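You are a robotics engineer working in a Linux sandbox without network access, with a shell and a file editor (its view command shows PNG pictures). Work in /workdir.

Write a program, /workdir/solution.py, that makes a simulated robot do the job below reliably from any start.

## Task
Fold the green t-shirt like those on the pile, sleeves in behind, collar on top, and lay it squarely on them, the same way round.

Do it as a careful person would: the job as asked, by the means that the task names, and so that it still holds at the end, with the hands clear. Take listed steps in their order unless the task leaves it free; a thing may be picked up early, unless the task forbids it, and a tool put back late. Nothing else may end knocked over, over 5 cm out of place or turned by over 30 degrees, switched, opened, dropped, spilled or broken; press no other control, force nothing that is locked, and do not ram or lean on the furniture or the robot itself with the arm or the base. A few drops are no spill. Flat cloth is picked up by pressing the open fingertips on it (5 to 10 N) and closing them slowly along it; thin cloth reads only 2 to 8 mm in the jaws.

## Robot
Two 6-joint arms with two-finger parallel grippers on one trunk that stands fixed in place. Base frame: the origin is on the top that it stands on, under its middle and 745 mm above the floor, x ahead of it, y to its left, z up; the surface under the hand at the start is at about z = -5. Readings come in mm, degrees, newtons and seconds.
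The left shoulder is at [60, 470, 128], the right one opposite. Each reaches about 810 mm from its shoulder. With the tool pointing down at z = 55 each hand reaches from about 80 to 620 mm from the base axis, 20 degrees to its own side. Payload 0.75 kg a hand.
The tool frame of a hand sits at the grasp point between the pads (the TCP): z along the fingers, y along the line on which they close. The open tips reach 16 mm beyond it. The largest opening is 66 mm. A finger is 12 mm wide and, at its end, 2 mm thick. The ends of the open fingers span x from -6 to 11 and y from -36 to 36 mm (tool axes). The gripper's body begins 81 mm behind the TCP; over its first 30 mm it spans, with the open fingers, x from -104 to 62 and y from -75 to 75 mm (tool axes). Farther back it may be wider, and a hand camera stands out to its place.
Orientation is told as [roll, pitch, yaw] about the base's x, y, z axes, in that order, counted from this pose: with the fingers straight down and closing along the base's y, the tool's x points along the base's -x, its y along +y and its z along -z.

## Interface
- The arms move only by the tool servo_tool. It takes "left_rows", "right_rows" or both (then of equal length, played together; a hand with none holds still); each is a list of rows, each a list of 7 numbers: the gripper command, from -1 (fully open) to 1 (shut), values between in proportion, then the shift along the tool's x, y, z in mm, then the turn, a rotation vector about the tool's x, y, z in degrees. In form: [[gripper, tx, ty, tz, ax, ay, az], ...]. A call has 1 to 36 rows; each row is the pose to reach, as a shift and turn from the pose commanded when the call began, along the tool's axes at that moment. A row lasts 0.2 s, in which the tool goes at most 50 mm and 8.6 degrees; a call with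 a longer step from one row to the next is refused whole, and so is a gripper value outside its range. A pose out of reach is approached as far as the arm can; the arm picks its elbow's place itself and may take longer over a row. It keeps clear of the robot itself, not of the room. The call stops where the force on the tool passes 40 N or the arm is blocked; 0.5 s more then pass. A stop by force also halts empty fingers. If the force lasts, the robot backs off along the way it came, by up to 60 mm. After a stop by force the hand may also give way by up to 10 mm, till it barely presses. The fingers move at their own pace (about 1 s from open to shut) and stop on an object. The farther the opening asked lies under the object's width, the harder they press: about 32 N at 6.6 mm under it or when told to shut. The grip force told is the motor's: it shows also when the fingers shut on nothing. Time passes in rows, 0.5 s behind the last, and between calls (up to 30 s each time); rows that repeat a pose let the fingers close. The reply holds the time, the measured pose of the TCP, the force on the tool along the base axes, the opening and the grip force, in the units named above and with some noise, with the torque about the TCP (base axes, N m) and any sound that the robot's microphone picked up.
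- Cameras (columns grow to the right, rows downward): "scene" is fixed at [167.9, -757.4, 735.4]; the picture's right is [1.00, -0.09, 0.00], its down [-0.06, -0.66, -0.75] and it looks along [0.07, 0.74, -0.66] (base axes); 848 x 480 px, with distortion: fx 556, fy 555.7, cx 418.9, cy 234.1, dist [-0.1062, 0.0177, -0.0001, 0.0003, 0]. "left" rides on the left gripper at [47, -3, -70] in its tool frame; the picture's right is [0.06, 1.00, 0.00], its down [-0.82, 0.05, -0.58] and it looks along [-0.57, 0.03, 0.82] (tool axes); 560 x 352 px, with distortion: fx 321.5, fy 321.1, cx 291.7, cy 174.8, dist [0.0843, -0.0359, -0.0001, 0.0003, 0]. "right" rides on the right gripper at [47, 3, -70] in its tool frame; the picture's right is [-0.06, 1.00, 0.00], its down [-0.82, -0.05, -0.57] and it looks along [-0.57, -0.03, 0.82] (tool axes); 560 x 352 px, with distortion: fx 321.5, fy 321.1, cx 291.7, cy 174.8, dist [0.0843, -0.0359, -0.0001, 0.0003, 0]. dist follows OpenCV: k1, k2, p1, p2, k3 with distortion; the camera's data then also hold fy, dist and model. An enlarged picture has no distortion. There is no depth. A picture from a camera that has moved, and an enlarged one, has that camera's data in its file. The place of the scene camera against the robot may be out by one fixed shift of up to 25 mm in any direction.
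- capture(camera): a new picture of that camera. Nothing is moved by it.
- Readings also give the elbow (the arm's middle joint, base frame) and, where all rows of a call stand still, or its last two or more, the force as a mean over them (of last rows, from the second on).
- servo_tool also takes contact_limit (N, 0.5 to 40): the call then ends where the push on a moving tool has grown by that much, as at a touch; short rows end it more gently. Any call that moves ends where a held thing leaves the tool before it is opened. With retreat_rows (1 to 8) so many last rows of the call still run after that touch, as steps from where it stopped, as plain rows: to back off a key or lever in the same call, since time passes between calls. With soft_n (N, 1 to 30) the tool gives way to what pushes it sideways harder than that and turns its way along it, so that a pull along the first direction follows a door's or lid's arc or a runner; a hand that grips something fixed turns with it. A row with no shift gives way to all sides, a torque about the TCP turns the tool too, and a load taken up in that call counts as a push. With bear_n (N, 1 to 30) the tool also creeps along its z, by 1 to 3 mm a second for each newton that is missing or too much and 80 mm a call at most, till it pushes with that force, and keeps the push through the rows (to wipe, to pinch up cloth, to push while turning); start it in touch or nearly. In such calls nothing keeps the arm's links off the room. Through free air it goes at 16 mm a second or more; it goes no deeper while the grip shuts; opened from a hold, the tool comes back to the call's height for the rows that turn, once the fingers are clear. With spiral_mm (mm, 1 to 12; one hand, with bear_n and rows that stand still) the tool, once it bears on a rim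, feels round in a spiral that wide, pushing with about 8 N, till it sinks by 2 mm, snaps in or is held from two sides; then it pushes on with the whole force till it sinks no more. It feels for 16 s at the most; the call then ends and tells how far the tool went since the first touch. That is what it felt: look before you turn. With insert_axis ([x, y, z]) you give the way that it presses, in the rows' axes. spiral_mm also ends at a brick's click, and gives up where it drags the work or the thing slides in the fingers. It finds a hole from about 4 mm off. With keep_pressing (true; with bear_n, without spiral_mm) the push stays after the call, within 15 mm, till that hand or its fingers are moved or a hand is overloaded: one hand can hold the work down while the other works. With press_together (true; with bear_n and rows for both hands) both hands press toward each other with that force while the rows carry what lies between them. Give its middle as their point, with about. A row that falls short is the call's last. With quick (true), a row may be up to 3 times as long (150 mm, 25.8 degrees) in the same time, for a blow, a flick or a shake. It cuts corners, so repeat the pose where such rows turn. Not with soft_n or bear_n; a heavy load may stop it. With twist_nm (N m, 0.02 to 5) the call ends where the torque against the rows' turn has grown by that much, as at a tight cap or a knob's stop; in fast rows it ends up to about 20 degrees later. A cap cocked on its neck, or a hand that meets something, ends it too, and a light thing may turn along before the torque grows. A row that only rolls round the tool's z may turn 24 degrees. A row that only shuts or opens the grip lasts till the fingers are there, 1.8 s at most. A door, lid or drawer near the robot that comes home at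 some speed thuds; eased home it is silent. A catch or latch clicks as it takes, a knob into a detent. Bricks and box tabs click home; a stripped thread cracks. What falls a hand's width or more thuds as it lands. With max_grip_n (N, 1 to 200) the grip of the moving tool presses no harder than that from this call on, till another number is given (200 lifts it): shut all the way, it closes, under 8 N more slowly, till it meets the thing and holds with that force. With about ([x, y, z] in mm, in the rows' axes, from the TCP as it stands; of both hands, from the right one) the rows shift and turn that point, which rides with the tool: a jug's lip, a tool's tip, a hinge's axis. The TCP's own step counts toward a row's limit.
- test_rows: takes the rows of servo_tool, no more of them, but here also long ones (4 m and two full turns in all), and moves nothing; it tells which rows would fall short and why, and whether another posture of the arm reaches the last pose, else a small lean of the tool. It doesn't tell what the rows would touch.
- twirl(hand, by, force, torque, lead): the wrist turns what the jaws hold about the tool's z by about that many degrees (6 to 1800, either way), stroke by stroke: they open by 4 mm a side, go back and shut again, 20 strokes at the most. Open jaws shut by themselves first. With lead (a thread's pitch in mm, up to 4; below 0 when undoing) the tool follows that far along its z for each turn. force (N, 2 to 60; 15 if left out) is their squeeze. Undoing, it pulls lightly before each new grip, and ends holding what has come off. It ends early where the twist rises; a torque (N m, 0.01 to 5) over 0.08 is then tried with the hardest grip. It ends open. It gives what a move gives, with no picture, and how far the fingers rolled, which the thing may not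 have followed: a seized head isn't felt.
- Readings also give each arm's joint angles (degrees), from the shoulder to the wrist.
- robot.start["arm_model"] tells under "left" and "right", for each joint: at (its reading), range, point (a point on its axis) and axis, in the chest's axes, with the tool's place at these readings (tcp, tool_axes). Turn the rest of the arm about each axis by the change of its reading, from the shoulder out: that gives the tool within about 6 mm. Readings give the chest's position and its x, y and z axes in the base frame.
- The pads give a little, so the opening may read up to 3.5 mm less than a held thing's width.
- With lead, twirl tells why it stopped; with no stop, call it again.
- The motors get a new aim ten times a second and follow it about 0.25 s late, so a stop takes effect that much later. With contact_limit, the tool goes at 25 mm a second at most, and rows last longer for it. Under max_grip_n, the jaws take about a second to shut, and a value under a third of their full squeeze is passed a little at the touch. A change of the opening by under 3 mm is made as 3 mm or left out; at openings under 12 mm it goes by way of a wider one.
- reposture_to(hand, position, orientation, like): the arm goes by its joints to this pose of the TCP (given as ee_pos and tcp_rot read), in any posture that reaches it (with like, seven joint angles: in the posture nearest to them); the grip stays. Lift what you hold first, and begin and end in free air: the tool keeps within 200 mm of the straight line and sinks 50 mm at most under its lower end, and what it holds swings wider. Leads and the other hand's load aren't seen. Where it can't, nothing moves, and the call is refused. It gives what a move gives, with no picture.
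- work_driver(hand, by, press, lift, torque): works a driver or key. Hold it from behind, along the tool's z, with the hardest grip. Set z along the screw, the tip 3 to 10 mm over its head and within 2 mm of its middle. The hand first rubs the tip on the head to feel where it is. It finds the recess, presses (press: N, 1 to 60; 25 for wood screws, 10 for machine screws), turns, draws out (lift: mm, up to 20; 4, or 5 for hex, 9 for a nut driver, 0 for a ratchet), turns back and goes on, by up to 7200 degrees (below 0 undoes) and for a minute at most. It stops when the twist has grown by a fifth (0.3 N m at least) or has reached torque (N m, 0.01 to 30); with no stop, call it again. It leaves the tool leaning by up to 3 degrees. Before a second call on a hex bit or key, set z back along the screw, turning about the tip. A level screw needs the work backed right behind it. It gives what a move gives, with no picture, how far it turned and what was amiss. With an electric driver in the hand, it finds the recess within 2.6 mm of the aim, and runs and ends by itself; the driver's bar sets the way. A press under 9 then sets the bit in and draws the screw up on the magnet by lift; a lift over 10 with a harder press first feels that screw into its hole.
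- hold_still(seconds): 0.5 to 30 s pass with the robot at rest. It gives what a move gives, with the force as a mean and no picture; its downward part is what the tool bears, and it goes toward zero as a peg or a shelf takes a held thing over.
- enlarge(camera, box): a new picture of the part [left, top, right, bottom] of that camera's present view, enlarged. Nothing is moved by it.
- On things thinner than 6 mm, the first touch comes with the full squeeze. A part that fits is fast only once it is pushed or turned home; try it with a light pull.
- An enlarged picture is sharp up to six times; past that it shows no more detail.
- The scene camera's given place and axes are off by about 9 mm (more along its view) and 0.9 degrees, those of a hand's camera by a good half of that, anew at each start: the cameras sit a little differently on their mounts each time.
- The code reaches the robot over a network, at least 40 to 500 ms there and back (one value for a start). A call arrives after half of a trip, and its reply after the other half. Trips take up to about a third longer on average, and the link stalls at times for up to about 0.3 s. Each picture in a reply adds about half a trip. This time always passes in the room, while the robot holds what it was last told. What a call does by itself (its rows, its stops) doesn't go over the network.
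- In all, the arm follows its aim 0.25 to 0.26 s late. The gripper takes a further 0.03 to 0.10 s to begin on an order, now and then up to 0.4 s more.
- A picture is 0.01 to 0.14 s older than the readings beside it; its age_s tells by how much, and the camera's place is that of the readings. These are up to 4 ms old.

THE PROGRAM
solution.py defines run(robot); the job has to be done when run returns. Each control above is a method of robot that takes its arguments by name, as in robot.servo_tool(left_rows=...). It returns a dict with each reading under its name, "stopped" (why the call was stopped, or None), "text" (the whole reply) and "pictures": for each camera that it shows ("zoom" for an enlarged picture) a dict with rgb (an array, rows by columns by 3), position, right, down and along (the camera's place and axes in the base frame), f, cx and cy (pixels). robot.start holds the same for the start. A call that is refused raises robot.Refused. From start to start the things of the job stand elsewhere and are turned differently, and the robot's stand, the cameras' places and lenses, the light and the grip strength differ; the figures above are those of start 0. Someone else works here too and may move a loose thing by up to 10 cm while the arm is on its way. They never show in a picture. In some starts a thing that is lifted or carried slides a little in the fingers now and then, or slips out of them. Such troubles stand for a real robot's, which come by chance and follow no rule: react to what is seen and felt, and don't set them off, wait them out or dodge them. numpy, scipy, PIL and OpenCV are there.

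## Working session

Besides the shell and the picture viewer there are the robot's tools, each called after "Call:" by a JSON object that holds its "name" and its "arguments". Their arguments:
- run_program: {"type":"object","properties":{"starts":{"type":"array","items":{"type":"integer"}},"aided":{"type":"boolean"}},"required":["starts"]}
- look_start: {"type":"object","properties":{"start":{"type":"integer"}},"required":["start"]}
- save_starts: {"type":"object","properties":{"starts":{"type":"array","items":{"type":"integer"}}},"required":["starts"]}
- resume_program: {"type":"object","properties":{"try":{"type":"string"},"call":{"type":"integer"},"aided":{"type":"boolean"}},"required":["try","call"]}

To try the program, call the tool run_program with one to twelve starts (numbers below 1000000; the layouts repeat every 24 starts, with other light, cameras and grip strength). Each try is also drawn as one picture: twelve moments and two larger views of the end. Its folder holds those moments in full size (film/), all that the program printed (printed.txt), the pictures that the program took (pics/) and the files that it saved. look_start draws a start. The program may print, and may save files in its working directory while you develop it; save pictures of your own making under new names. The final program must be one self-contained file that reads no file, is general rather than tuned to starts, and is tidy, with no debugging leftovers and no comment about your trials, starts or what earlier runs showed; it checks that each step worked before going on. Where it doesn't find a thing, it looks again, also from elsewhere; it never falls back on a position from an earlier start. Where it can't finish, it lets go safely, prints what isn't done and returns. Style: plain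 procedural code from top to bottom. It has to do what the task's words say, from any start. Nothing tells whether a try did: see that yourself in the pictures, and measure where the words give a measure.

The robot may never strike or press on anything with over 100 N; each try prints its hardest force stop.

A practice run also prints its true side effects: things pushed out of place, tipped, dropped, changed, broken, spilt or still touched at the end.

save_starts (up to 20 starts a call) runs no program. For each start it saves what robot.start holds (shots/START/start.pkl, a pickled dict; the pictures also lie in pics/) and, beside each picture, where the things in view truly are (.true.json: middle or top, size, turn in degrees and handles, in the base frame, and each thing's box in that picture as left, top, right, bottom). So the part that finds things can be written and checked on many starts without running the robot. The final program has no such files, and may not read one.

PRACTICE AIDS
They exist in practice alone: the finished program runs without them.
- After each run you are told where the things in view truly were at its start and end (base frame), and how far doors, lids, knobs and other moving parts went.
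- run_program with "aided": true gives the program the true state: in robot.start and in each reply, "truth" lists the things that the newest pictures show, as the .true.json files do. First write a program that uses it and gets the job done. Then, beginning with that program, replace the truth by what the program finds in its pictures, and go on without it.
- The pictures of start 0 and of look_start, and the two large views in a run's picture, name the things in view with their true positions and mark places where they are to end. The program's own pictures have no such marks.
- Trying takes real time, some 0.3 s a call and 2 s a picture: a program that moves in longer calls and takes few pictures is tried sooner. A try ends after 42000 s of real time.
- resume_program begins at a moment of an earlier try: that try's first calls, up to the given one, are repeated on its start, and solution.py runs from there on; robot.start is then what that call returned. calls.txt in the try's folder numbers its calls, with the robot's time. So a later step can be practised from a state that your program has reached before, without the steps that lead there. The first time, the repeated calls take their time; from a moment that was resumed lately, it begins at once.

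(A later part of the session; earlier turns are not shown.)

```bash
cd /workdir && ls && wc -l src/*.py && cat dev/build.sh && cat dev/e11.py
```

```text
__pycache__
cache
dev
joints.txt
p001.pkl
p002.pkl
p003.pkl
p004.pkl
p005.pkl
p006.pkl
p007.pkl
p008.pkl
p009.pkl
p010.pkl
p011.pkl
p012.pkl
p013.pkl
p014.pkl
p015.pkl
p016.pkl
p017.pkl
p018.pkl
p019.pkl
p020.pkl
p021.pkl
p022.pkl
p023.pkl
p024.pkl
p025.pkl
p026.pkl
p027.pkl
p028.pkl
p029.pkl
p030.pkl
p031.pkl
p032.pkl
p033.pkl
p034.pkl
p035.pkl
p036.pkl
p037.pkl
p038.pkl
p039.pkl
p040.pkl
p041.pkl
p042.pkl
p043.pkl
p044.pkl
p045.pkl
p046.pkl
p047.pkl
p048.pkl
p049.pkl
p050.pkl
p051.pkl
p052.pkl
p053.pkl
p054.pkl
p055.pkl
p056.pkl
p057.pkl
p058.pkl
p059.pkl
p060.pkl
p061.pkl
p062.pkl
p063.pkl
p064.pkl
p065.pkl
p066.pkl
p067.pkl
p068.pkl
p069.pkl
p070.pkl
p071.pkl
p072.pkl
p073.pkl
p074.pkl
p075.pkl
p076.pkl
p077.pkl
p078.pkl
p079.pkl
p080.pkl
p081.pkl
p082.pkl
p083.pkl
p084.pkl
p085.pkl
p086.pkl
p087.pkl
p088.pkl
p089.pkl
p090.pkl
p091.pkl
p092.pkl
p093.pkl
p094.pkl
p095.pkl
p096.pkl
p097.pkl
p098.pkl
p099.pkl
p100.pkl
p101.pkl
p102.pkl
p103.pkl
p104.pkl
p105.pkl
p106.pkl
p107.pkl
p108.pkl
p109.pkl
p110.pkl
p111.pkl
p112.pkl
p113.pkl
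p114.pkl
p115.pkl
p116.pkl
p117.pkl
p118.pkl
p119.pkl
p120.pkl
p121.pkl
p122.pkl
p123.pkl
p124.pkl
p125.pkl
p126.pkl
p127.pkl
p128.pkl
p129.pkl
p130.pkl
p131.pkl
p132.pkl
p133.pkl
p134.pkl
p135.pkl
p136.pkl
p137.pkl
p138.pkl
p139.pkl
p140.pkl
p141.pkl
p142.pkl
p143.pkl
p144.pkl
p145.pkl
p146.pkl
p147.pkl
p148.pkl
p149.pkl
p150.pkl
p151.pkl
p152.pkl
p153.pkl
p154.pkl
p155.pkl
p156.pkl
p157.pkl
p158.pkl
p159.pkl
p160.pkl
p161.pkl
p162.pkl
p163.pkl
p164.pkl
p165.pkl
p166.pkl
p167.pkl
p168.pkl
p169.pkl
p170.pkl
p171.pkl
p172.pkl
p173.pkl
p174.pkl
p175.pkl
p176.pkl
p177.pkl
p178.pkl
p179.pkl
p180.pkl
p181.pkl
p182.pkl
p183.pkl
p184.pkl
p185.pkl
p186.pkl
p187.pkl
pics
runs
shots
solution.py
src
start0
v
   63 src/a_head.py
   99 src/b_arm.py
  110 src/c_move.py
  214 src/d_cam.py
  163 src/e_survey.py
  186 src/f_carry.py
  275 src/g_shirt.py
  225 src/h_spread.py
  121 src/i_fold.py
   55 src/j_main.py
 1511 total
#!/bin/bash
# usage: build.sh [experiment file] ; with 'final' strips debugging
cd /workdir
if [ "$1" = final ]; then cat src/*.py | grep -v '#DBG' > solution.py
else cat src/a_*.py dev/dbg.py $(ls src/*.py | grep -v src/a_) $1 > solution.py; fi
cat src/a_*.py dev/dbg.py $(ls src/*.py | grep -v src/a_) > dev/sol.py
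python3 -m py_compile solution.py; date
T0=time.time(); GOOD=-1; LAG=0.13*(START//2%2); LIMIT=105
def hook(name,plan):
    t=(time.time()-T0)/60; DBG["plan"]=plan
    if t>LIMIT+25 or t>LIMIT and name not in ("sides in","in half","onto the pile","toward the pile") or t>LIMIT-35 and DBG.get("name")=="onto the pile" and name=="shake": return True
    DBG["name"]=name; log("STEP",name.replace(" the pile","").replace(" ","")+(str(len(plan["grasps"])) if name=="stretch" else ""),True); log("twist",plan["twist"],"score",plan.get("score"),"min",round(t),"LAG",LAG)
run=guarded(run)
```

```bash
cd /workdir && cat src/a_head.py src/j_main.py src/i_fold.py
```

```text
"""Spread out the crumpled green t-shirt, fold it like those on the pile and lay it on them.

Lengths are in mm and angles in degrees. Places are in the base frame.
"""
import itertools

import cv2
import numpy as np
from scipy import ndimage
from scipy.optimize import least_squares
from scipy.spatial import cKDTree
from scipy.spatial.transform import Rotation

HANDS = ("left", "right")
SIDE = {"left": 1.0, "right": -1.0}
OTHER = {"left": "right", "right": "left"}
DICE = np.random.default_rng(1)


class Trouble(Exception):
    """A step could not be done."""


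# ---------------------------------------------------------------- geometry

def rot_z(angle):
    c, s = np.cos(np.radians(angle)), np.sin(np.radians(angle))
    return np.array([[c, -s, 0], [s, c, 0], [0, 0, 1.0]])


def rot_y(angle):
    c, s = np.cos(np.radians(angle)), np.sin(np.radians(angle))
    return np.array([[c, 0, s], [0, 1.0, 0], [-s, 0, c]])


def rot_by(vector):
    return cv2.Rodrigues(np.radians(np.asarray(vector, float)))[0]


def turn_of(matrix):
    return Rotation.from_matrix(matrix).as_rotvec(degrees=True)


def norm(v):
    return np.linalg.norm(v, axis=-1)


def unit(v):
    return np.asarray(v, float) / max(norm(v), 1e-9)


def bearing(v):
    return np.degrees(np.arctan2(v[1], v[0]))


def heading(angle):
    return rot_z(angle)[:2, 0]


def wrap(angle):
    return (angle + 180) % 360 - 180


# ---------------------------------------------------------------- the job

def ways_on(shirt, last):
    """Named plans for the shirt as it lies, those first that bring it farthest. A plan may be missing."""
    folded = measure(shirt)
    if folded and folded["bottom"] < -235:
        yield "in half", fold_in_half(shirt, folded)
    elif folded and -100 < folded["bottom"] < -35:
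        yield "onto the pile", lift_onto_pile(shirt, folded)
    if shirt["eggs"] and shirt["area"] > 113000:
        yield "sides in", fold_sides(shirt)
    if "trail" in last:
        yield "stretch", stretch_out(shirt, last["trail"])
    if not folded:
        yield from ways_to_flatten(shirt)


def next_step(shirt, last, names):
    """The name and plan of the next step. What has been tried again and again gives way to something else."""
    stuck = len(names) > 8 and not {"shake", "sides in"} & set(names[-9:])
    for name, plan in () if stuck else ways_on(shirt, last):
        if plan and name != last.get("name") and names[-2:] != [name] * 2 or plan and name == "stretch" and names[-3:] != [name] * 3:
            return name, plan
    for plan in filter(None, ways_to_shake_out(shirt, last)):
        return "shake", plan
    raise Trouble("the shirt lies where the hands cannot pick it up")


def fold_and_pile():
    near, last, names = survey(), {}, []
    while len(names) < 70:
        bare, shirt = pile_is_bare(), see_shirt(near)
        if bare and not shirt:
            raise Trouble("the shirt is not to be seen on the table")
        name, plan = next_step(shirt, last, names) if shirt else ("shake", off_the_pile())
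        if not plan:
            raise Trouble("the shirt lies on the pile, but not squarely, and cannot be taken off")
        names.append(name)
        if hook(name, plan): return  #DBG
        if carry_out(plan):
            near, last = plan["middle"], dict(plan, name=name)
            if name == "onto the pile" and misfit_on_pile(shirt) < GOOD:
                return
    raise Trouble("the shirt has not come to lie neatly folded on the pile")


def run(robot):
    wake_up(robot)
    try:
        fold_and_pile()
        print("The shirt is folded and lies on the pile.")
    except (Trouble, robot.Refused) as trouble:
        log("Trouble", trouble)  #DBG
        print(f"Not done: {trouble}.")
        let_go(HANDS)
# ---------------------------------------------------------------- folding
# The ways of the hands (ahead, height) in the two folds.

SIDES_WAYS = np.array([[(-37, 330), (-140, 220), (-184, 166), (-96, 100), (-32, 42), (0, 16)],
                       [(-55, 330), (-158, 220), (-188, 166), (-98, 100), (-32, 42), (0, 16)]])
HALF_WAY = [(0, 40), (-170, 168), (-160, 168), (-80, 168), (-5, 110), (65, 28), (110, 20)]
HALF_PACES = (30, 55, 20, 45, 55, 55, 40)


def extent(shirt, origin, angle, y=0.0, band=8.0):
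    """From where to where the shirt reaches along a line that runs at y beside an axis."""
    local = seen_from(GRID[shirt["mask"]], origin, angle)
    along = local[np.abs(local[:, 1] - y) <= band, 0]
    return np.array([along.min(), along.max()]) if len(along) else np.zeros(2)


def sides_at(shirt, origin, angle, x):
    """From where to where the shirt reaches across an axis."""
    return extent(shirt, origin, angle + 90, -x)


def box(rear, front, half_width):
    return np.array([(front, half_width), (rear, half_width), (rear, -half_width), (front, -half_width)])


def fold_sides(shirt):
    """A plan to fold both sides behind a shirt that lies flat and face up.

    The hands lift it by the line of one fold, so that this side falls behind. They lay down the other sleeve and
    side, then go back over them with the front.
    """
    origin, angle = shirt["eggs"]
    hem = sides_at(shirt, origin, angle, -200)
    angle -= np.degrees(hem.mean() / 200) * (0.8 if np.ptp(hem) > 295 else 0.3)
    plans = []
    for side in (1, -1):
        ys = side * SIDE_FOLD[:, 1]
        bottom, top = (extent(shirt, origin, angle, y, 4)[end] for end, y in enumerate(ys))
        log("CHORD", side, bottom, top, hem)  #DBG
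        if bottom < -240 and 126 < top < 172 and (side * hem).max() > 125:
            grasps = [grasp_at(placed(point, origin, angle), angle + 90) for point in zip((bottom + 16, top - 16), ys)]
            plans.append(hang_by_two(grasps, top - bottom - 30, box(-175, 20, 220), SIDES_WAYS,
                                     [((-15, -65), (-135, -65))[::side]], [side], 35, (32, 45)))
    return max(filter(None, plans), key=lambda plan: plan["score"], default=None)


def measure(shirt):
    """The middle line of a shirt whose sides are folded in, with its ends and its width. None if it is not neat."""
    if not shirt["eggs"] or shirt["area"] > 95000:
        return None
    origin, angle = shirt["eggs"]
    bottom, top = extent(shirt, origin, angle, 0, 70)
    places = np.linspace(max(bottom + 25, -190), 115, 12)
    edges = np.array([sides_at(shirt, origin, angle, x) for x in places])
    slope, offset = np.polyfit(places, edges.mean(axis=1), 1)
    widths = np.ptp(edges, axis=1)
    log("MEASURE", round(bottom), round(top), "offset", np.array([offset, offset + 150 * slope]), widths.round())  #DBG
    if top < 140 or max(abs(offset), abs(offset + 150 * slope)) > 30 or np.abs(widths - (170 if bottom < -150 else 190)).max() > (30 if bottom < -150 else 45):
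        return None
    return {"origin": placed((0, offset), origin, angle), "angle": angle + np.degrees(slope), "bottom": bottom, "top": top,
            "width": np.median(widths)}


def fold_in_half(shirt, strip):
    """A plan to lift the strip by the line of its last fold, draw the hem under it and lay it back on top."""
    origin, angle, x = strip["origin"], strip["angle"], strip["top"] - TOP_LENGTH
    ys = sides_at(shirt, origin, angle, x) + (24, -24)
    grasps = [grasp_at(placed((x, y), origin, angle), angle, 15, 44, 2, placed((0, -30 * np.sign(y)), 0, angle), choices=8)
              for y in ys]
    stops = [stops_on(HALF_WAY, grasp["place"], angle + 180) for grasp in grasps]
    plans = [plan_carry(dict(zip(hands, grasps)), dict(zip(hands, stops)), HALF_PACES) for hands in (HANDS, HANDS[::-1])]
    plan = min(filter(None, plans), key=lambda plan: plan["twist"] - 30 * arms_apart(plan["carry"], 25), default=None)
    return plan and dict(plan, middle=placed((x + 100 - HALF_WAY[-1][0], 0), origin, angle))


# ---------------------------------------------------------------- onto the pile

HOLD = 72.0  # from the points of the collar to where the hands take the sides
PILE_WAY = [(-140, 225), (-138, 190), (-72, 145), (-20, 90), (0, 56)]


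def lift_onto_pile(shirt, packet):
    """A plan to take the folded shirt by its sides under the shoulders and to lay it on the pile, the fold first."""
    origin, angle, x = packet["origin"], packet["angle"], packet["top"] - HOLD
    ys = sides_at(shirt, origin, angle, x) + (14, -14)
    places = placed([(x, y) for y in ys], origin, angle)
    grasps = [grasp_at(place, angle + inward, 15, 58, 2, tilts=(15, 5, 25), choices=50) for place, inward in zip(places, (90, -90))]
    turn, top = wrap(world["pile"][1] - angle), PILE_WAY[0][1]
    for shift, ahead in ((0, 0), (0, 90), (-9, 40), (9, 40)):
        ends = placed([(x - (packet["bottom"] + packet["top"] - 8) / 2, y + shift) for y in ys], *world["pile"])
        over = ends + ahead * heading(world["pile"][1])
        halfway = placed(places - places.mean(axis=0), (places + over).mean(axis=0) / 2 + (ahead / 2, 0), turn / 2)
        stops = [stops_on([(0, 45), (-25, 135), (-35, top)], places[i], angle) + [(*halfway[i], top, turn / 2), (*over[i], top, turn)]
                 + stops_on(PILE_WAY, ends[i], world["pile"][1], turn) for i in (0, 1)]
        hands = HANDS if ends[0, 1] > ends[1, 1] else HANDS[::-1]
        plan = plan_carry(dict(zip(hands, grasps)), dict(zip(hands, stops)), (30, 45, 45, 50, 50, 40, 20, 35, 35, 35), 6)
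        log("LIFT", shift, ahead, plan and plan["twist"])  #DBG
        if plan:
            return dict(plan, middle=world["pile"][0])
    return None


def misfit_on_pile(shirt):
    """By how much the edges of the shirt, which lay like that on the table, are off those of the pile at most."""
    pictures, eggs = see_pile([(1, 1), (-1, 1), (-0.6, 0), (-1, -1), (1, -1)])
    save_state("shirt", shirt=dict(pictures=pictures, middle=world["pile"][0])); log_fit()  #DBG
    if eggs is None:
        return np.inf
    outline = placed(seen_from(shirt["outline"], *shirt["eggs"]), eggs[1, :2], bearing(eggs[2] - eggs[0]) + 90)
    both = outline_of(largest_part(from_above(pictures, 50)[0] & pile_cells(150)))
    reaches = [np.r_[points.max(axis=0), -points.min(axis=0)] - np.tile(PILE_SIZE / 2, 2)
               for points in (seen_from(outline, *world["pile"]), seen_from(both, *world["pile"]))]
    log("CHECK", *reaches, eggs[:, 2] - world["table"], round(wrap(bearing(eggs[2] - eggs[0]) + 90 - world["pile"][1])))  #DBG
    return np.abs(reaches).max()


def off_the_pile():
    """A plan to lift the shirt off the pile again."""
    return hang_by_one(grasp_at(placed(DICE.uniform((20, -40), (70, 40)), *world["pile"]), world["pile"][1] + 180, 90))
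```

```bash
cd /workdir && cat src/b_arm.py src/c_move.py src/f_carry.py
```

```text
# ---------------------------------------------------------------- arm model

SHOULDER = {hand: np.array([60.0, 470.0 * SIDE[hand], 128.0]) for hand in HANDS}
UPPER_ARM, ELBOW_BEND, FOREARM, TOOL_LENGTH = 305.94, 11.31, 300.0, 199.7
JOINT_RANGE = np.array([[-168, 168], [-98, 66], [24, 168], [-165, 165], [12, 119], [-166, 166]], float)
DOWN = np.diag([-1.0, 1.0, -1.0])
TUCKED = np.array([0.0, -45.0, 120.0, 0.0, 95.0, 0.0])
OPEN, SHUT = 66.0, 0.0
# Balls (x, y, z, radius) that cover the hand, in tool axes, and the robot's mast.
HAND_BALLS = np.array([[0, 0, -150, 34], [-88, 0, -122, 36], [41, 0, -95, 24], [0, 52, -92, 32], [0, -52, -92, 32],
                       [0, 36, -50, 29], [0, -36, -50, 29], [2, 33, 0, 12], [2, -33, 0, 12]], float)
MAST_BALLS = np.array([[0, 0, 32, 54], [-170, 0, 630, 35], [-110, 0, 675, 75]]
                      + [[4 - 164 * t, 0, 90 + 490 * t, 23] for t in np.linspace(0, 1, 24)])
# What is calibrated for each arm, and how far off each figure is likely to be.
JOINTS, LENS_TURN, LENS_SHIFT, FOOT_TURN, FOOT_SHIFT, FOCUS = (
    slice(0, 6), slice(6, 9), slice(9, 12), slice(12, 15), slice(15, 18), 18)
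SPREAD = np.array([1, .2, .4, 2.5, 2, 2.2, .3, .3, .3, 5, 5, 5, .2, .2, .01, 2, 2, 2, .004])

arm = {hand: {"fix": np.zeros(len(SPREAD)), "opening": OPEN, "touch": 3.5, "gains": np.ones(3)} for hand in HANDS}
world = {"table": -5.0, "obstacles": {}}
link = {}


def reading(hand, name):
    return np.array(link["reply"][f"{hand}_{name}"], float)


def read_joints(hand):
    mirror = -SIDE[hand]
    return np.delete(reading(hand, "joint angles"), 2) * [mirror, 1, 1, mirror, 1, mirror]


def true_joints(hand):
    return read_joints(hand) + arm[hand]["fix"][JOINTS]


def chain(q):
    """Elbow, wrist, TCP and tool axes of an ideal arm, from its shoulder."""
    swing = rot_z(q[0])
    elbow = (swing @ rot_y(q[1] + ELBOW_BEND))[:, 2] * UPPER_ARM
    forearm = swing @ rot_y(q[1] + q[2])
    wrist = elbow + forearm[:, 2] * FOREARM
    axes = forearm @ rot_z(q[3]) @ rot_y(q[4]) @ rot_z(q[5])
    return elbow, wrist, wrist + axes[:, 2] * TOOL_LENGTH, axes


def tool_pose(hand, q, fix=None):
    fix = arm[hand]["fix"] if fix is None else fix
    foot = rot_by(fix[FOOT_TURN])
    tcp, axes = chain(q)[2:]
    return SHOULDER[hand] + fix[FOOT_SHIFT] + foot @ tcp, foot @ axes


def solve(hand, tcp, axes):
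    """The joint angles that put the tool at a pose, or None."""
    fix = arm[hand]["fix"]
    foot = rot_by(fix[FOOT_TURN])
    axes = foot.T @ axes
    wrist = foot.T @ (tcp - SHOULDER[hand] - fix[FOOT_SHIFT]) - axes[:, 2] * TOOL_LENGTH
    cos = (wrist @ wrist - UPPER_ARM ** 2 - FOREARM ** 2) / (2 * UPPER_ARM * FOREARM)
    if abs(cos) > 1:
        return None
    bend = np.arccos(cos)
    lift = np.arccos(wrist[2] / norm(wrist)) - np.arctan2(FOREARM * np.sin(bend), UPPER_ARM + FOREARM * cos)
    q = [bearing(wrist), np.degrees(lift) - ELBOW_BEND, np.degrees(bend) + ELBOW_BEND]
    rest = (rot_z(q[0]) @ rot_y(q[1] + q[2])).T @ axes
    q = np.array(q + [bearing(rest[:, 2]), np.degrees(np.arccos(np.clip(rest[2, 2], -1, 1))),
                      bearing([-rest[2, 0], rest[2, 1]])])
    return q if np.all((q >= JOINT_RANGE[:, 0]) & (q <= JOINT_RANGE[:, 1])) else None


def arm_balls(hand, q):
    """Balls that cover an arm: two for its foot, six for the upper arm, seven for the forearm, then the hand."""
    elbow, wrist, tcp, axes = chain(q)
    t = np.linspace(0, 1, 7)[:, None]
    middles = np.vstack([[0, 0, -100], [-148, 0, -85], elbow * t[:-1], elbow + (wrist - elbow) * t,
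                         tcp + HAND_BALLS[:, :3] @ axes.T])
    radii = np.r_[117, 76, 55, 35, 35, 35, 35, 45, 55, 45, 32, 32, 38, 38, 36, HAND_BALLS[:, 3]]
    return np.c_[middles + SHOULDER[hand], radii]


def gap(a, b):
    return (norm(a[:, None, :3] - b[None, :, :3]) - a[:, None, 3] - b[None, :, 3]).min()


def clearance(hand, q, other=None):
    """The least distance from the arm to the mast, its own foot, the room and the other arm."""
    balls = arm_balls(hand, q)
    moving = balls[4:]
    height = moving[:, 2] - world["table"]
    gaps = [gap(moving, MAST_BALLS), gap(balls[14:], balls[:6]), (height - moving[:, 3])[:-4].min()]
    if other is not None:
        gaps.append(gap(moving, arm_balls(OTHER[hand], other)))
    for distance, top in world["obstacles"].values():
        room = np.hypot(at(distance, moving), np.maximum(height - top, 0)) - moving[:, 3]
        gaps.append((room if top > 60 else room[:-4]).min())
    return min(gaps)


# ---------------------------------------------------------------- moving

STICTION = np.array([0.25, 0.25, 0.45, 0.2, 0.1, 0.25])  # by how much each joint stops short of its aim


def sag(q):
    """By how much the joints give under the arm's weight."""
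    elbow, wrist, tcp = (point[:2] @ heading(q[0]) / 500 for point in chain(q)[:3])
    return np.array([0, 0.7 * tcp, 0.8 * (tcp - elbow), 0, 0.6 * (tcp - wrist), 0])


def settle_aim(hand):
    """Give the arm an absolute aim where it stands, from which later rows count."""
    q = true_joints(hand)
    tcp, axes = chain(read_joints(hand) - sag(q))[2:]
    try:
        link["reply"] = link["robot"].reposture_to(
            hand=hand, position=(tcp + SHOULDER[hand]).tolist(), like=reading(hand, "joint angles").tolist(),
            orientation=Rotation.from_matrix(axes @ DOWN).as_euler("xyz", degrees=True).tolist())
    except link["robot"].Refused:
        log("sync refused")  #DBG
        return
    arm[hand].update(aim=(tcp, axes), q=q, lead=np.zeros(6), unsure=False)
    log_reply("sync", [hand])  #DBG


def rows_for(hand, path):
    """The rows for a path, with the aim and the joints' lead that they end with."""
    (origin, frame), last, lead = (arm[hand][key] for key in ("aim", "q", "lead"))
    rows, turn = [], np.zeros(3)
    for q, opening in path:
        lead, last = np.clip(lead + (q - last) / 2, -STICTION, STICTION), q
        tcp, axes = chain(q - arm[hand]["fix"][JOINTS] - sag(q) + lead)[2:]
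        short = turn_of(frame.T @ axes)
        turn = min((short, short - 360 * unit(short)), key=lambda choice: norm(choice - turn))
        rows.append(np.r_[1 - 2 * opening / OPEN, frame.T @ (tcp - origin), turn].tolist())
    return rows, (tcp, axes), lead


def drive(paths, **options):
    """Play rows of (joint angles, opening) for one or both hands. True if all of them were reached."""
    count = max(len(path) for path in paths.values())
    paths = {hand: path + [path[-1]] * (count - len(path)) for hand, path in paths.items()}
    first = 0
    while first < count:
        turns = np.max([norm(np.array(rows_for(hand, path[first:first + 36])[0])[:, 4:]) for hand, path in paths.items()], axis=0)
        last = first + next((i for i, turn in enumerate(turns) if turn > 175), len(turns))
        plans = {hand: rows_for(hand, path[first:last]) for hand, path in paths.items()}
        reply = link["reply"] = link["robot"].servo_tool(**{f"{hand}_rows": plans[hand][0] for hand in paths}, **options)
        reached = not reply["stopped"] and "out of reach" not in reply["text"]
        for hand, (_, aim, lead) in plans.items():
            q, opening = paths[hand][last - 1]
            arm[hand].update(aim=aim, q=q, lead=lead, opening=opening)
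            if not reached:
                arm[hand].update(aim=chain(read_joints(hand))[2:], q=true_joints(hand), unsure=True)
        log_reply("drive", list(paths))  #DBG
        if not reached:
            return False
        first = last
    return True


def joint_steps(begin, end, pace=1.0):
    """Postures from one to another, so close together that each makes a row."""
    for count in itertools.count(max(1, int(np.abs(end - begin).max() / (10 * pace)))):
        steps = np.linspace(begin, end, count + 1)
        poses = [chain(q)[2:] for q in steps]
        if all(norm(a[0] - b[0]) < 42 * pace and norm(turn_of(a[1].T @ b[1])) < 7.5 * pace
               for a, b in zip(poses, poses[1:])):
            return list(steps[1:])


def route(hand, goal):
    """Postures by which the empty hand gets to a goal without touching anything, or None."""
    begin, other = arm[hand]["q"], arm[OTHER[hand]]["q"]
    margin = min(20, clearance(hand, begin, other) - 2, clearance(hand, goal, other) - 2)
    lowest = min(world["table"] + 120, *(tool_pose(hand, q)[0][2] - 5 for q in (begin, goal)))

    def drawn_in(q, share, scatter):
        q = np.r_[q[0], (q + (TUCKED - q) * share)[1:5], q[5]] + scatter * DICE.normal(size=6)
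        return q.clip(*(JOINT_RANGE + (4, -4)).T) if scatter else q

    plain = [(0, 0), (.3, 0), (0, .3), (.3, .3), (.6, 0), (0, .6), (.6, .6), (1, .3), (.3, 1), (1, 1)]
    detours = [(*shares, 0) for shares in plain] + list(DICE.uniform(0, [0.7, 0.7, 30], (200, 3)))
    for leave, arrive, scatter in detours if clearance(hand, goal, other) > 4 else ():
        stops = [begin, drawn_in(begin, leave, scatter), drawn_in(goal, arrive, scatter), goal]
        legs = [(a, b) for a, b in zip(stops, stops[1:]) if norm(a - b) > 0]
        if all(clearance(hand, q, other) > margin and tool_pose(hand, q)[0][2] > lowest
               for a, b in legs for q in np.linspace(a, b, 2 + int(np.abs(b - a).max() / 3))):
            return [q for a, b in legs for q in joint_steps(a, b, pace=2.0) + [b]] + [goal]
    return None


def go_to(hand, goal, opening=OPEN, rest=0, make_room=True):
    """Move an empty hand through free air and let it rest for some rows. True if it got there."""
    if arm[hand]["unsure"]:
        settle_aim(hand)
    way = route(hand, goal)
    if way is None and make_room and arm[OTHER[hand]]["opening"] > SHUT and tuck(OTHER[hand]):
        way = route(hand, goal)
    return way is not None and drive({hand: [(q, opening) for q in way + [goal] * rest]}, quick=True)


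def tuck(hand):
    """Draw an arm in over its own foot, out of the other's way and view."""
    q = arm[hand]["q"]
    goal = np.r_[np.clip(q[0], -110, 110), TUCKED[1:5], q[5]]
    return norm(goal - q) < 5 or go_to(hand, goal, make_room=False)


# ---------------------------------------------------------------- pinching and carrying
# A pose is [x, y, height, line, lean x, lean y]: where the fingertips are over the table, the bearing of the
# line on which they close, and by how many degrees the fingers point away from straight down.

TIP = np.array([2.5, 0.0, 16.0])
UP = np.array([0, 0, 1.0, 0, 0, 0])
HOVER = 70.0
LEANS = np.array([(0, 0)] + [lean * heading(way) for lean in (10, 20, 30, 40, 55, 70, 85) for way in range(0, 360, 30)])


def posture(hand, pose):
    axes = rot_by([pose[5], -pose[4], 0]) @ rot_z(pose[3] - 90) @ DOWN
    return solve(hand, above(pose, pose[2]) - axes @ TIP, axes)


def is_clear(hand, poses):
    postures = [posture(hand, pose) for pose in poses]
    return (all(q is not None for q in postures) and np.abs(np.diff(postures, axis=0)).max(initial=0) < 60
            and all(clearance(hand, q) > 8 for q in postures))


def give(hand, pose):
    """How far below the table the hand has to aim to press on it with a few newtons."""
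    return norm(pose[:2] - SHOULDER[hand][:2]) / 115


def grasp_at(place, line, slack=15, opening=40, height=0, lean=(0, 0), tilts=(0,), choices=3):
    """A pinch along a line, give or take some degrees, with the fingers leaning across it as nearly as they can as asked.

    With tilts, of which the first is best, they also lean along the line, so that the rear one slides in under an edge.
    """
    return {"place": place, "line": line, "slack": slack, "opening": opening, "lean": np.array(lean), "tilts": tilts,
            "height": height + PILE_HEIGHT * over_pile(place), "choices": choices}


def pinch_poses(hand, grasp):
    """The best poses in which a hand can do a pinch, each after the degrees by which it is off what is asked."""
    if hand not in grasp:
        poses = []
        for turn, lean, tilt, flip in itertools.product(range(-grasp["slack"], grasp["slack"] + 1, 15), range(-40, 41, 10),
                                                        grasp["tilts"], (0, 180)):
            line, across = grasp["line"] + turn, lean * heading(grasp["line"] + turn + 90)
            height = grasp["height"] + arm[hand]["touch"] + abs(lean) / 7 + grasp["opening"] / 2 * np.sin(np.radians(tilt))
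            pose = np.r_[grasp["place"], height, line + flip, across + tilt * heading(line)]
            poses.append((round(1.3 * abs(turn) + norm(across - grasp["lean"]) + abs(tilt - grasp["tilts"][0])), pose))
        clear = (choice for choice in sorted(poses, key=lambda choice: choice[0])
                 if is_clear(hand, [choice[1] - give(hand, choice[1]) * UP, choice[1] + HOVER * UP]))
        grasp[hand] = list(itertools.islice(clear, grasp["choices"]))
    return grasp[hand]


def poses_along(hand, pose, stops):
    """Poses for stops, or None. The hand keeps its lean against the cloth as far as its reach allows.

    A stop is (x, y, height, turn since the pinch).
    """
    poses = [pose]
    for stop in stops:
        line = pose[3] + stop[3]
        wanted = placed(pose[4:], 0, stop[3])
        last = seen_from(placed(poses[-1][4:], 0, line - poses[-1][3]), wanted, line)
        for change in LEANS[np.argsort(norm(LEANS * [1, 1.5]) + 0.5 * norm(LEANS - last))]:
            goal = np.r_[stop[:3], line, placed(change, wanted, line)]
            if is_clear(hand, [goal]) and is_clear(hand, np.linspace(poses[-1], goal, 7)):
                poses.append(goal)
                break
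        else:
            return None
    return poses


def rows_through(poses, paces, calm=0):
    """Postures, one a row, that take the hands through their poses together, or None.

    The first legs, so many as are to be calm, are smoothed over one swing of hanging cloth, so that it ends at rest.
    """
    changes = np.diff(list(poses.values()), axis=1)
    counts = np.maximum(norm(changes[..., :3]) / paces, norm(changes[..., 3:]) / (0.2 * np.array(paces) + 2)).max(axis=0)
    rows = {}
    for hand, way in poses.items():
        legs = [np.linspace(a, b, int(count) + 2)[1:] for a, b, count in zip(way, way[1:], counts)]
        if calm:
            legs[:calm] = [ndimage.uniform_filter1d(np.vstack([way[0], *legs[:calm], way[calm], way[calm]]), 5, 0, mode="nearest")]
        rows[hand] = [posture(hand, pose) for pose in np.vstack(legs)]
    if any(q is None for way in rows.values() for q in way):
        return None
    return rows if arms_apart(rows) else None


def arms_apart(rows, margin=8):
    return len(rows) == 1 or all(gap(arm_balls("left", a), arm_balls("right", b)) > margin
                                 for a, b in zip(rows["left"], rows["right"]))


def passes_mast(stops):
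    """Whether cloth that hangs from the hands, and between them, gets past the mast's pole on their way."""
    ways = [np.vstack([np.linspace(a, b, 8) for a, b in zip(way, way[1:])]) for way in stops.values()]
    cloth, pole = np.linspace(ways[0], ways[-1], 12).reshape(-1, 1, 4), MAST_BALLS[1:]
    return not np.any((pole[:, 2] < cloth[..., 2] + 90) & (norm(cloth[..., :2] - pole[:, :2]) < pole[:, 3] + 20))


def twists_in(way):
    """By how much a hand's lean against the cloth has changed at each stop."""
    return [norm(pose[4:] - placed(way[0][4:], 0, pose[3] - way[0][3])) for pose in way[1:-1]]


def plan_carry(grasps, stops, paces, calm=0):
    """How the hands pinch and carry cloth through stops, at so many mm a row to each. None if they cannot."""
    if not passes_mast(stops):
        return None
    choices = []
    for hand, grasp in grasps.items():
        away = np.add(stops[hand][-1], (0, 0, HOVER, 0))
        ways = [(off, poses_along(hand, pose, stops[hand] + [away])) for off, pose in pinch_poses(hand, grasp)]
        choices.append([(off + np.mean(twists_in(way)) + twists_in(way)[-1], way, [posture(hand, pose) for pose in way])
                        for off, way in ways if way])
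        if not choices[-1]:
            return None
    for choice in sorted(itertools.product(*choices), key=lambda choice: sum(option[0] for option in choice)):
        _, poses, postures = (dict(zip(grasps, column)) for column in zip(*choice))
        legs = {"carry": ({hand: way[:-1] for hand, way in poses.items()}, paces, calm),
                "away": ({hand: way[-2:] for hand, way in poses.items()}, (45,)),
                "down": ({hand: [way[0] + rise * UP for rise in (HOVER, HOVER, 9, -give(hand, way[0]))]
                          for hand, way in poses.items()}, (40, 31, 8))}
        plan = arms_apart(postures) and {name: rows_through(*leg) for name, leg in legs.items()}
        if plan and all(plan.values()):
            return dict(plan, grasps=grasps, poses=poses, twist=np.max([twists_in(way) for way in poses.values()]))
    return None


def play(rows, opening, **options):
    return drive({hand: [(q, opening) for q in way] for hand, way in rows.items()}, **options)


def let_go(hands):
    """Open the fingers where they are, rise and draw the arms in."""
    play({hand: [arm[hand]["q"]] for hand in hands}, OPEN)
    for hand in hands:
        tcp, axes = tool_pose(hand, arm[hand]["q"])
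        q = solve(hand, tcp + [0, 0, 40] - 30 * axes[:, 2], axes)
        if q is not None and tcp[2] < world["table"] + 100:
            play({hand: joint_steps(arm[hand]["q"], q)}, OPEN)
        tuck(hand)


def tip_height(hand):
    tcp, axes = tool_pose(hand, true_joints(hand))
    return (tcp + axes @ TIP)[2] - world["table"]


def pinch(plan, opening):
    """Set the open fingertips down on the cloth, press with a few newtons and shut them. True if all hold cloth."""
    drive({hand: [(q, opening) for q in way[1:]] for hand, way in plan["down"].items()})
    if any(tip_height(hand) > way[0][2] + 22 for hand, way in plan["poses"].items()):
        return False
    for press in (1.0, -0.5):
        rows = {}
        for hand, way in plan["poses"].items():
            q = posture(hand, way[0] + UP * (tip_height(hand) - press * give(hand, way[0]) - way[0][2]))
            rows[hand] = [(arm[hand]["q"] if q is None else q, width) for width in (reading(hand, "width").clip(0, OPEN), SHUT)]
        if drive(rows):
            for hand, way in plan["poses"].items():
                arm[hand]["touch"] = np.clip(arm[hand]["touch"] + np.clip((tip_height(hand) - way[0][2]) / 2, -3, 1.5), -4, 10)
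            return all(reading(hand, "width") > 0.6 for hand in rows)
    return False


def carry_out(plan):
    """Pinch, carry and let go. True if the cloth stayed in the fingers all the way."""
    hands = list(plan["grasps"])
    opening = max(grasp["opening"] for grasp in plan["grasps"].values())
    log("PLAN", *[f"{h[0]} {w[0]} -> {w[-2]}" for h, w in plan["poses"].items()])  #DBG
    if len(hands) == 1:
        tuck(OTHER[hands[0]])
    done = (all(go_to(hand, plan["down"][hand][0], opening, make_room=hand == hands[0]) for hand in hands)
            and pinch(plan, opening) and play(plan["carry"], SHUT, quick=True)
            and all(reading(hand, "width") > 0.3 for hand in hands))
    if done and drive({hand: [(q, 26) for q in [arm[hand]["q"]] + way] for hand, way in plan["away"].items()}, quick=True):
        for hand in hands:
            tuck(hand)
    else:
        let_go(hands)
    log("RESULT", done)  #DBG
    return done
```

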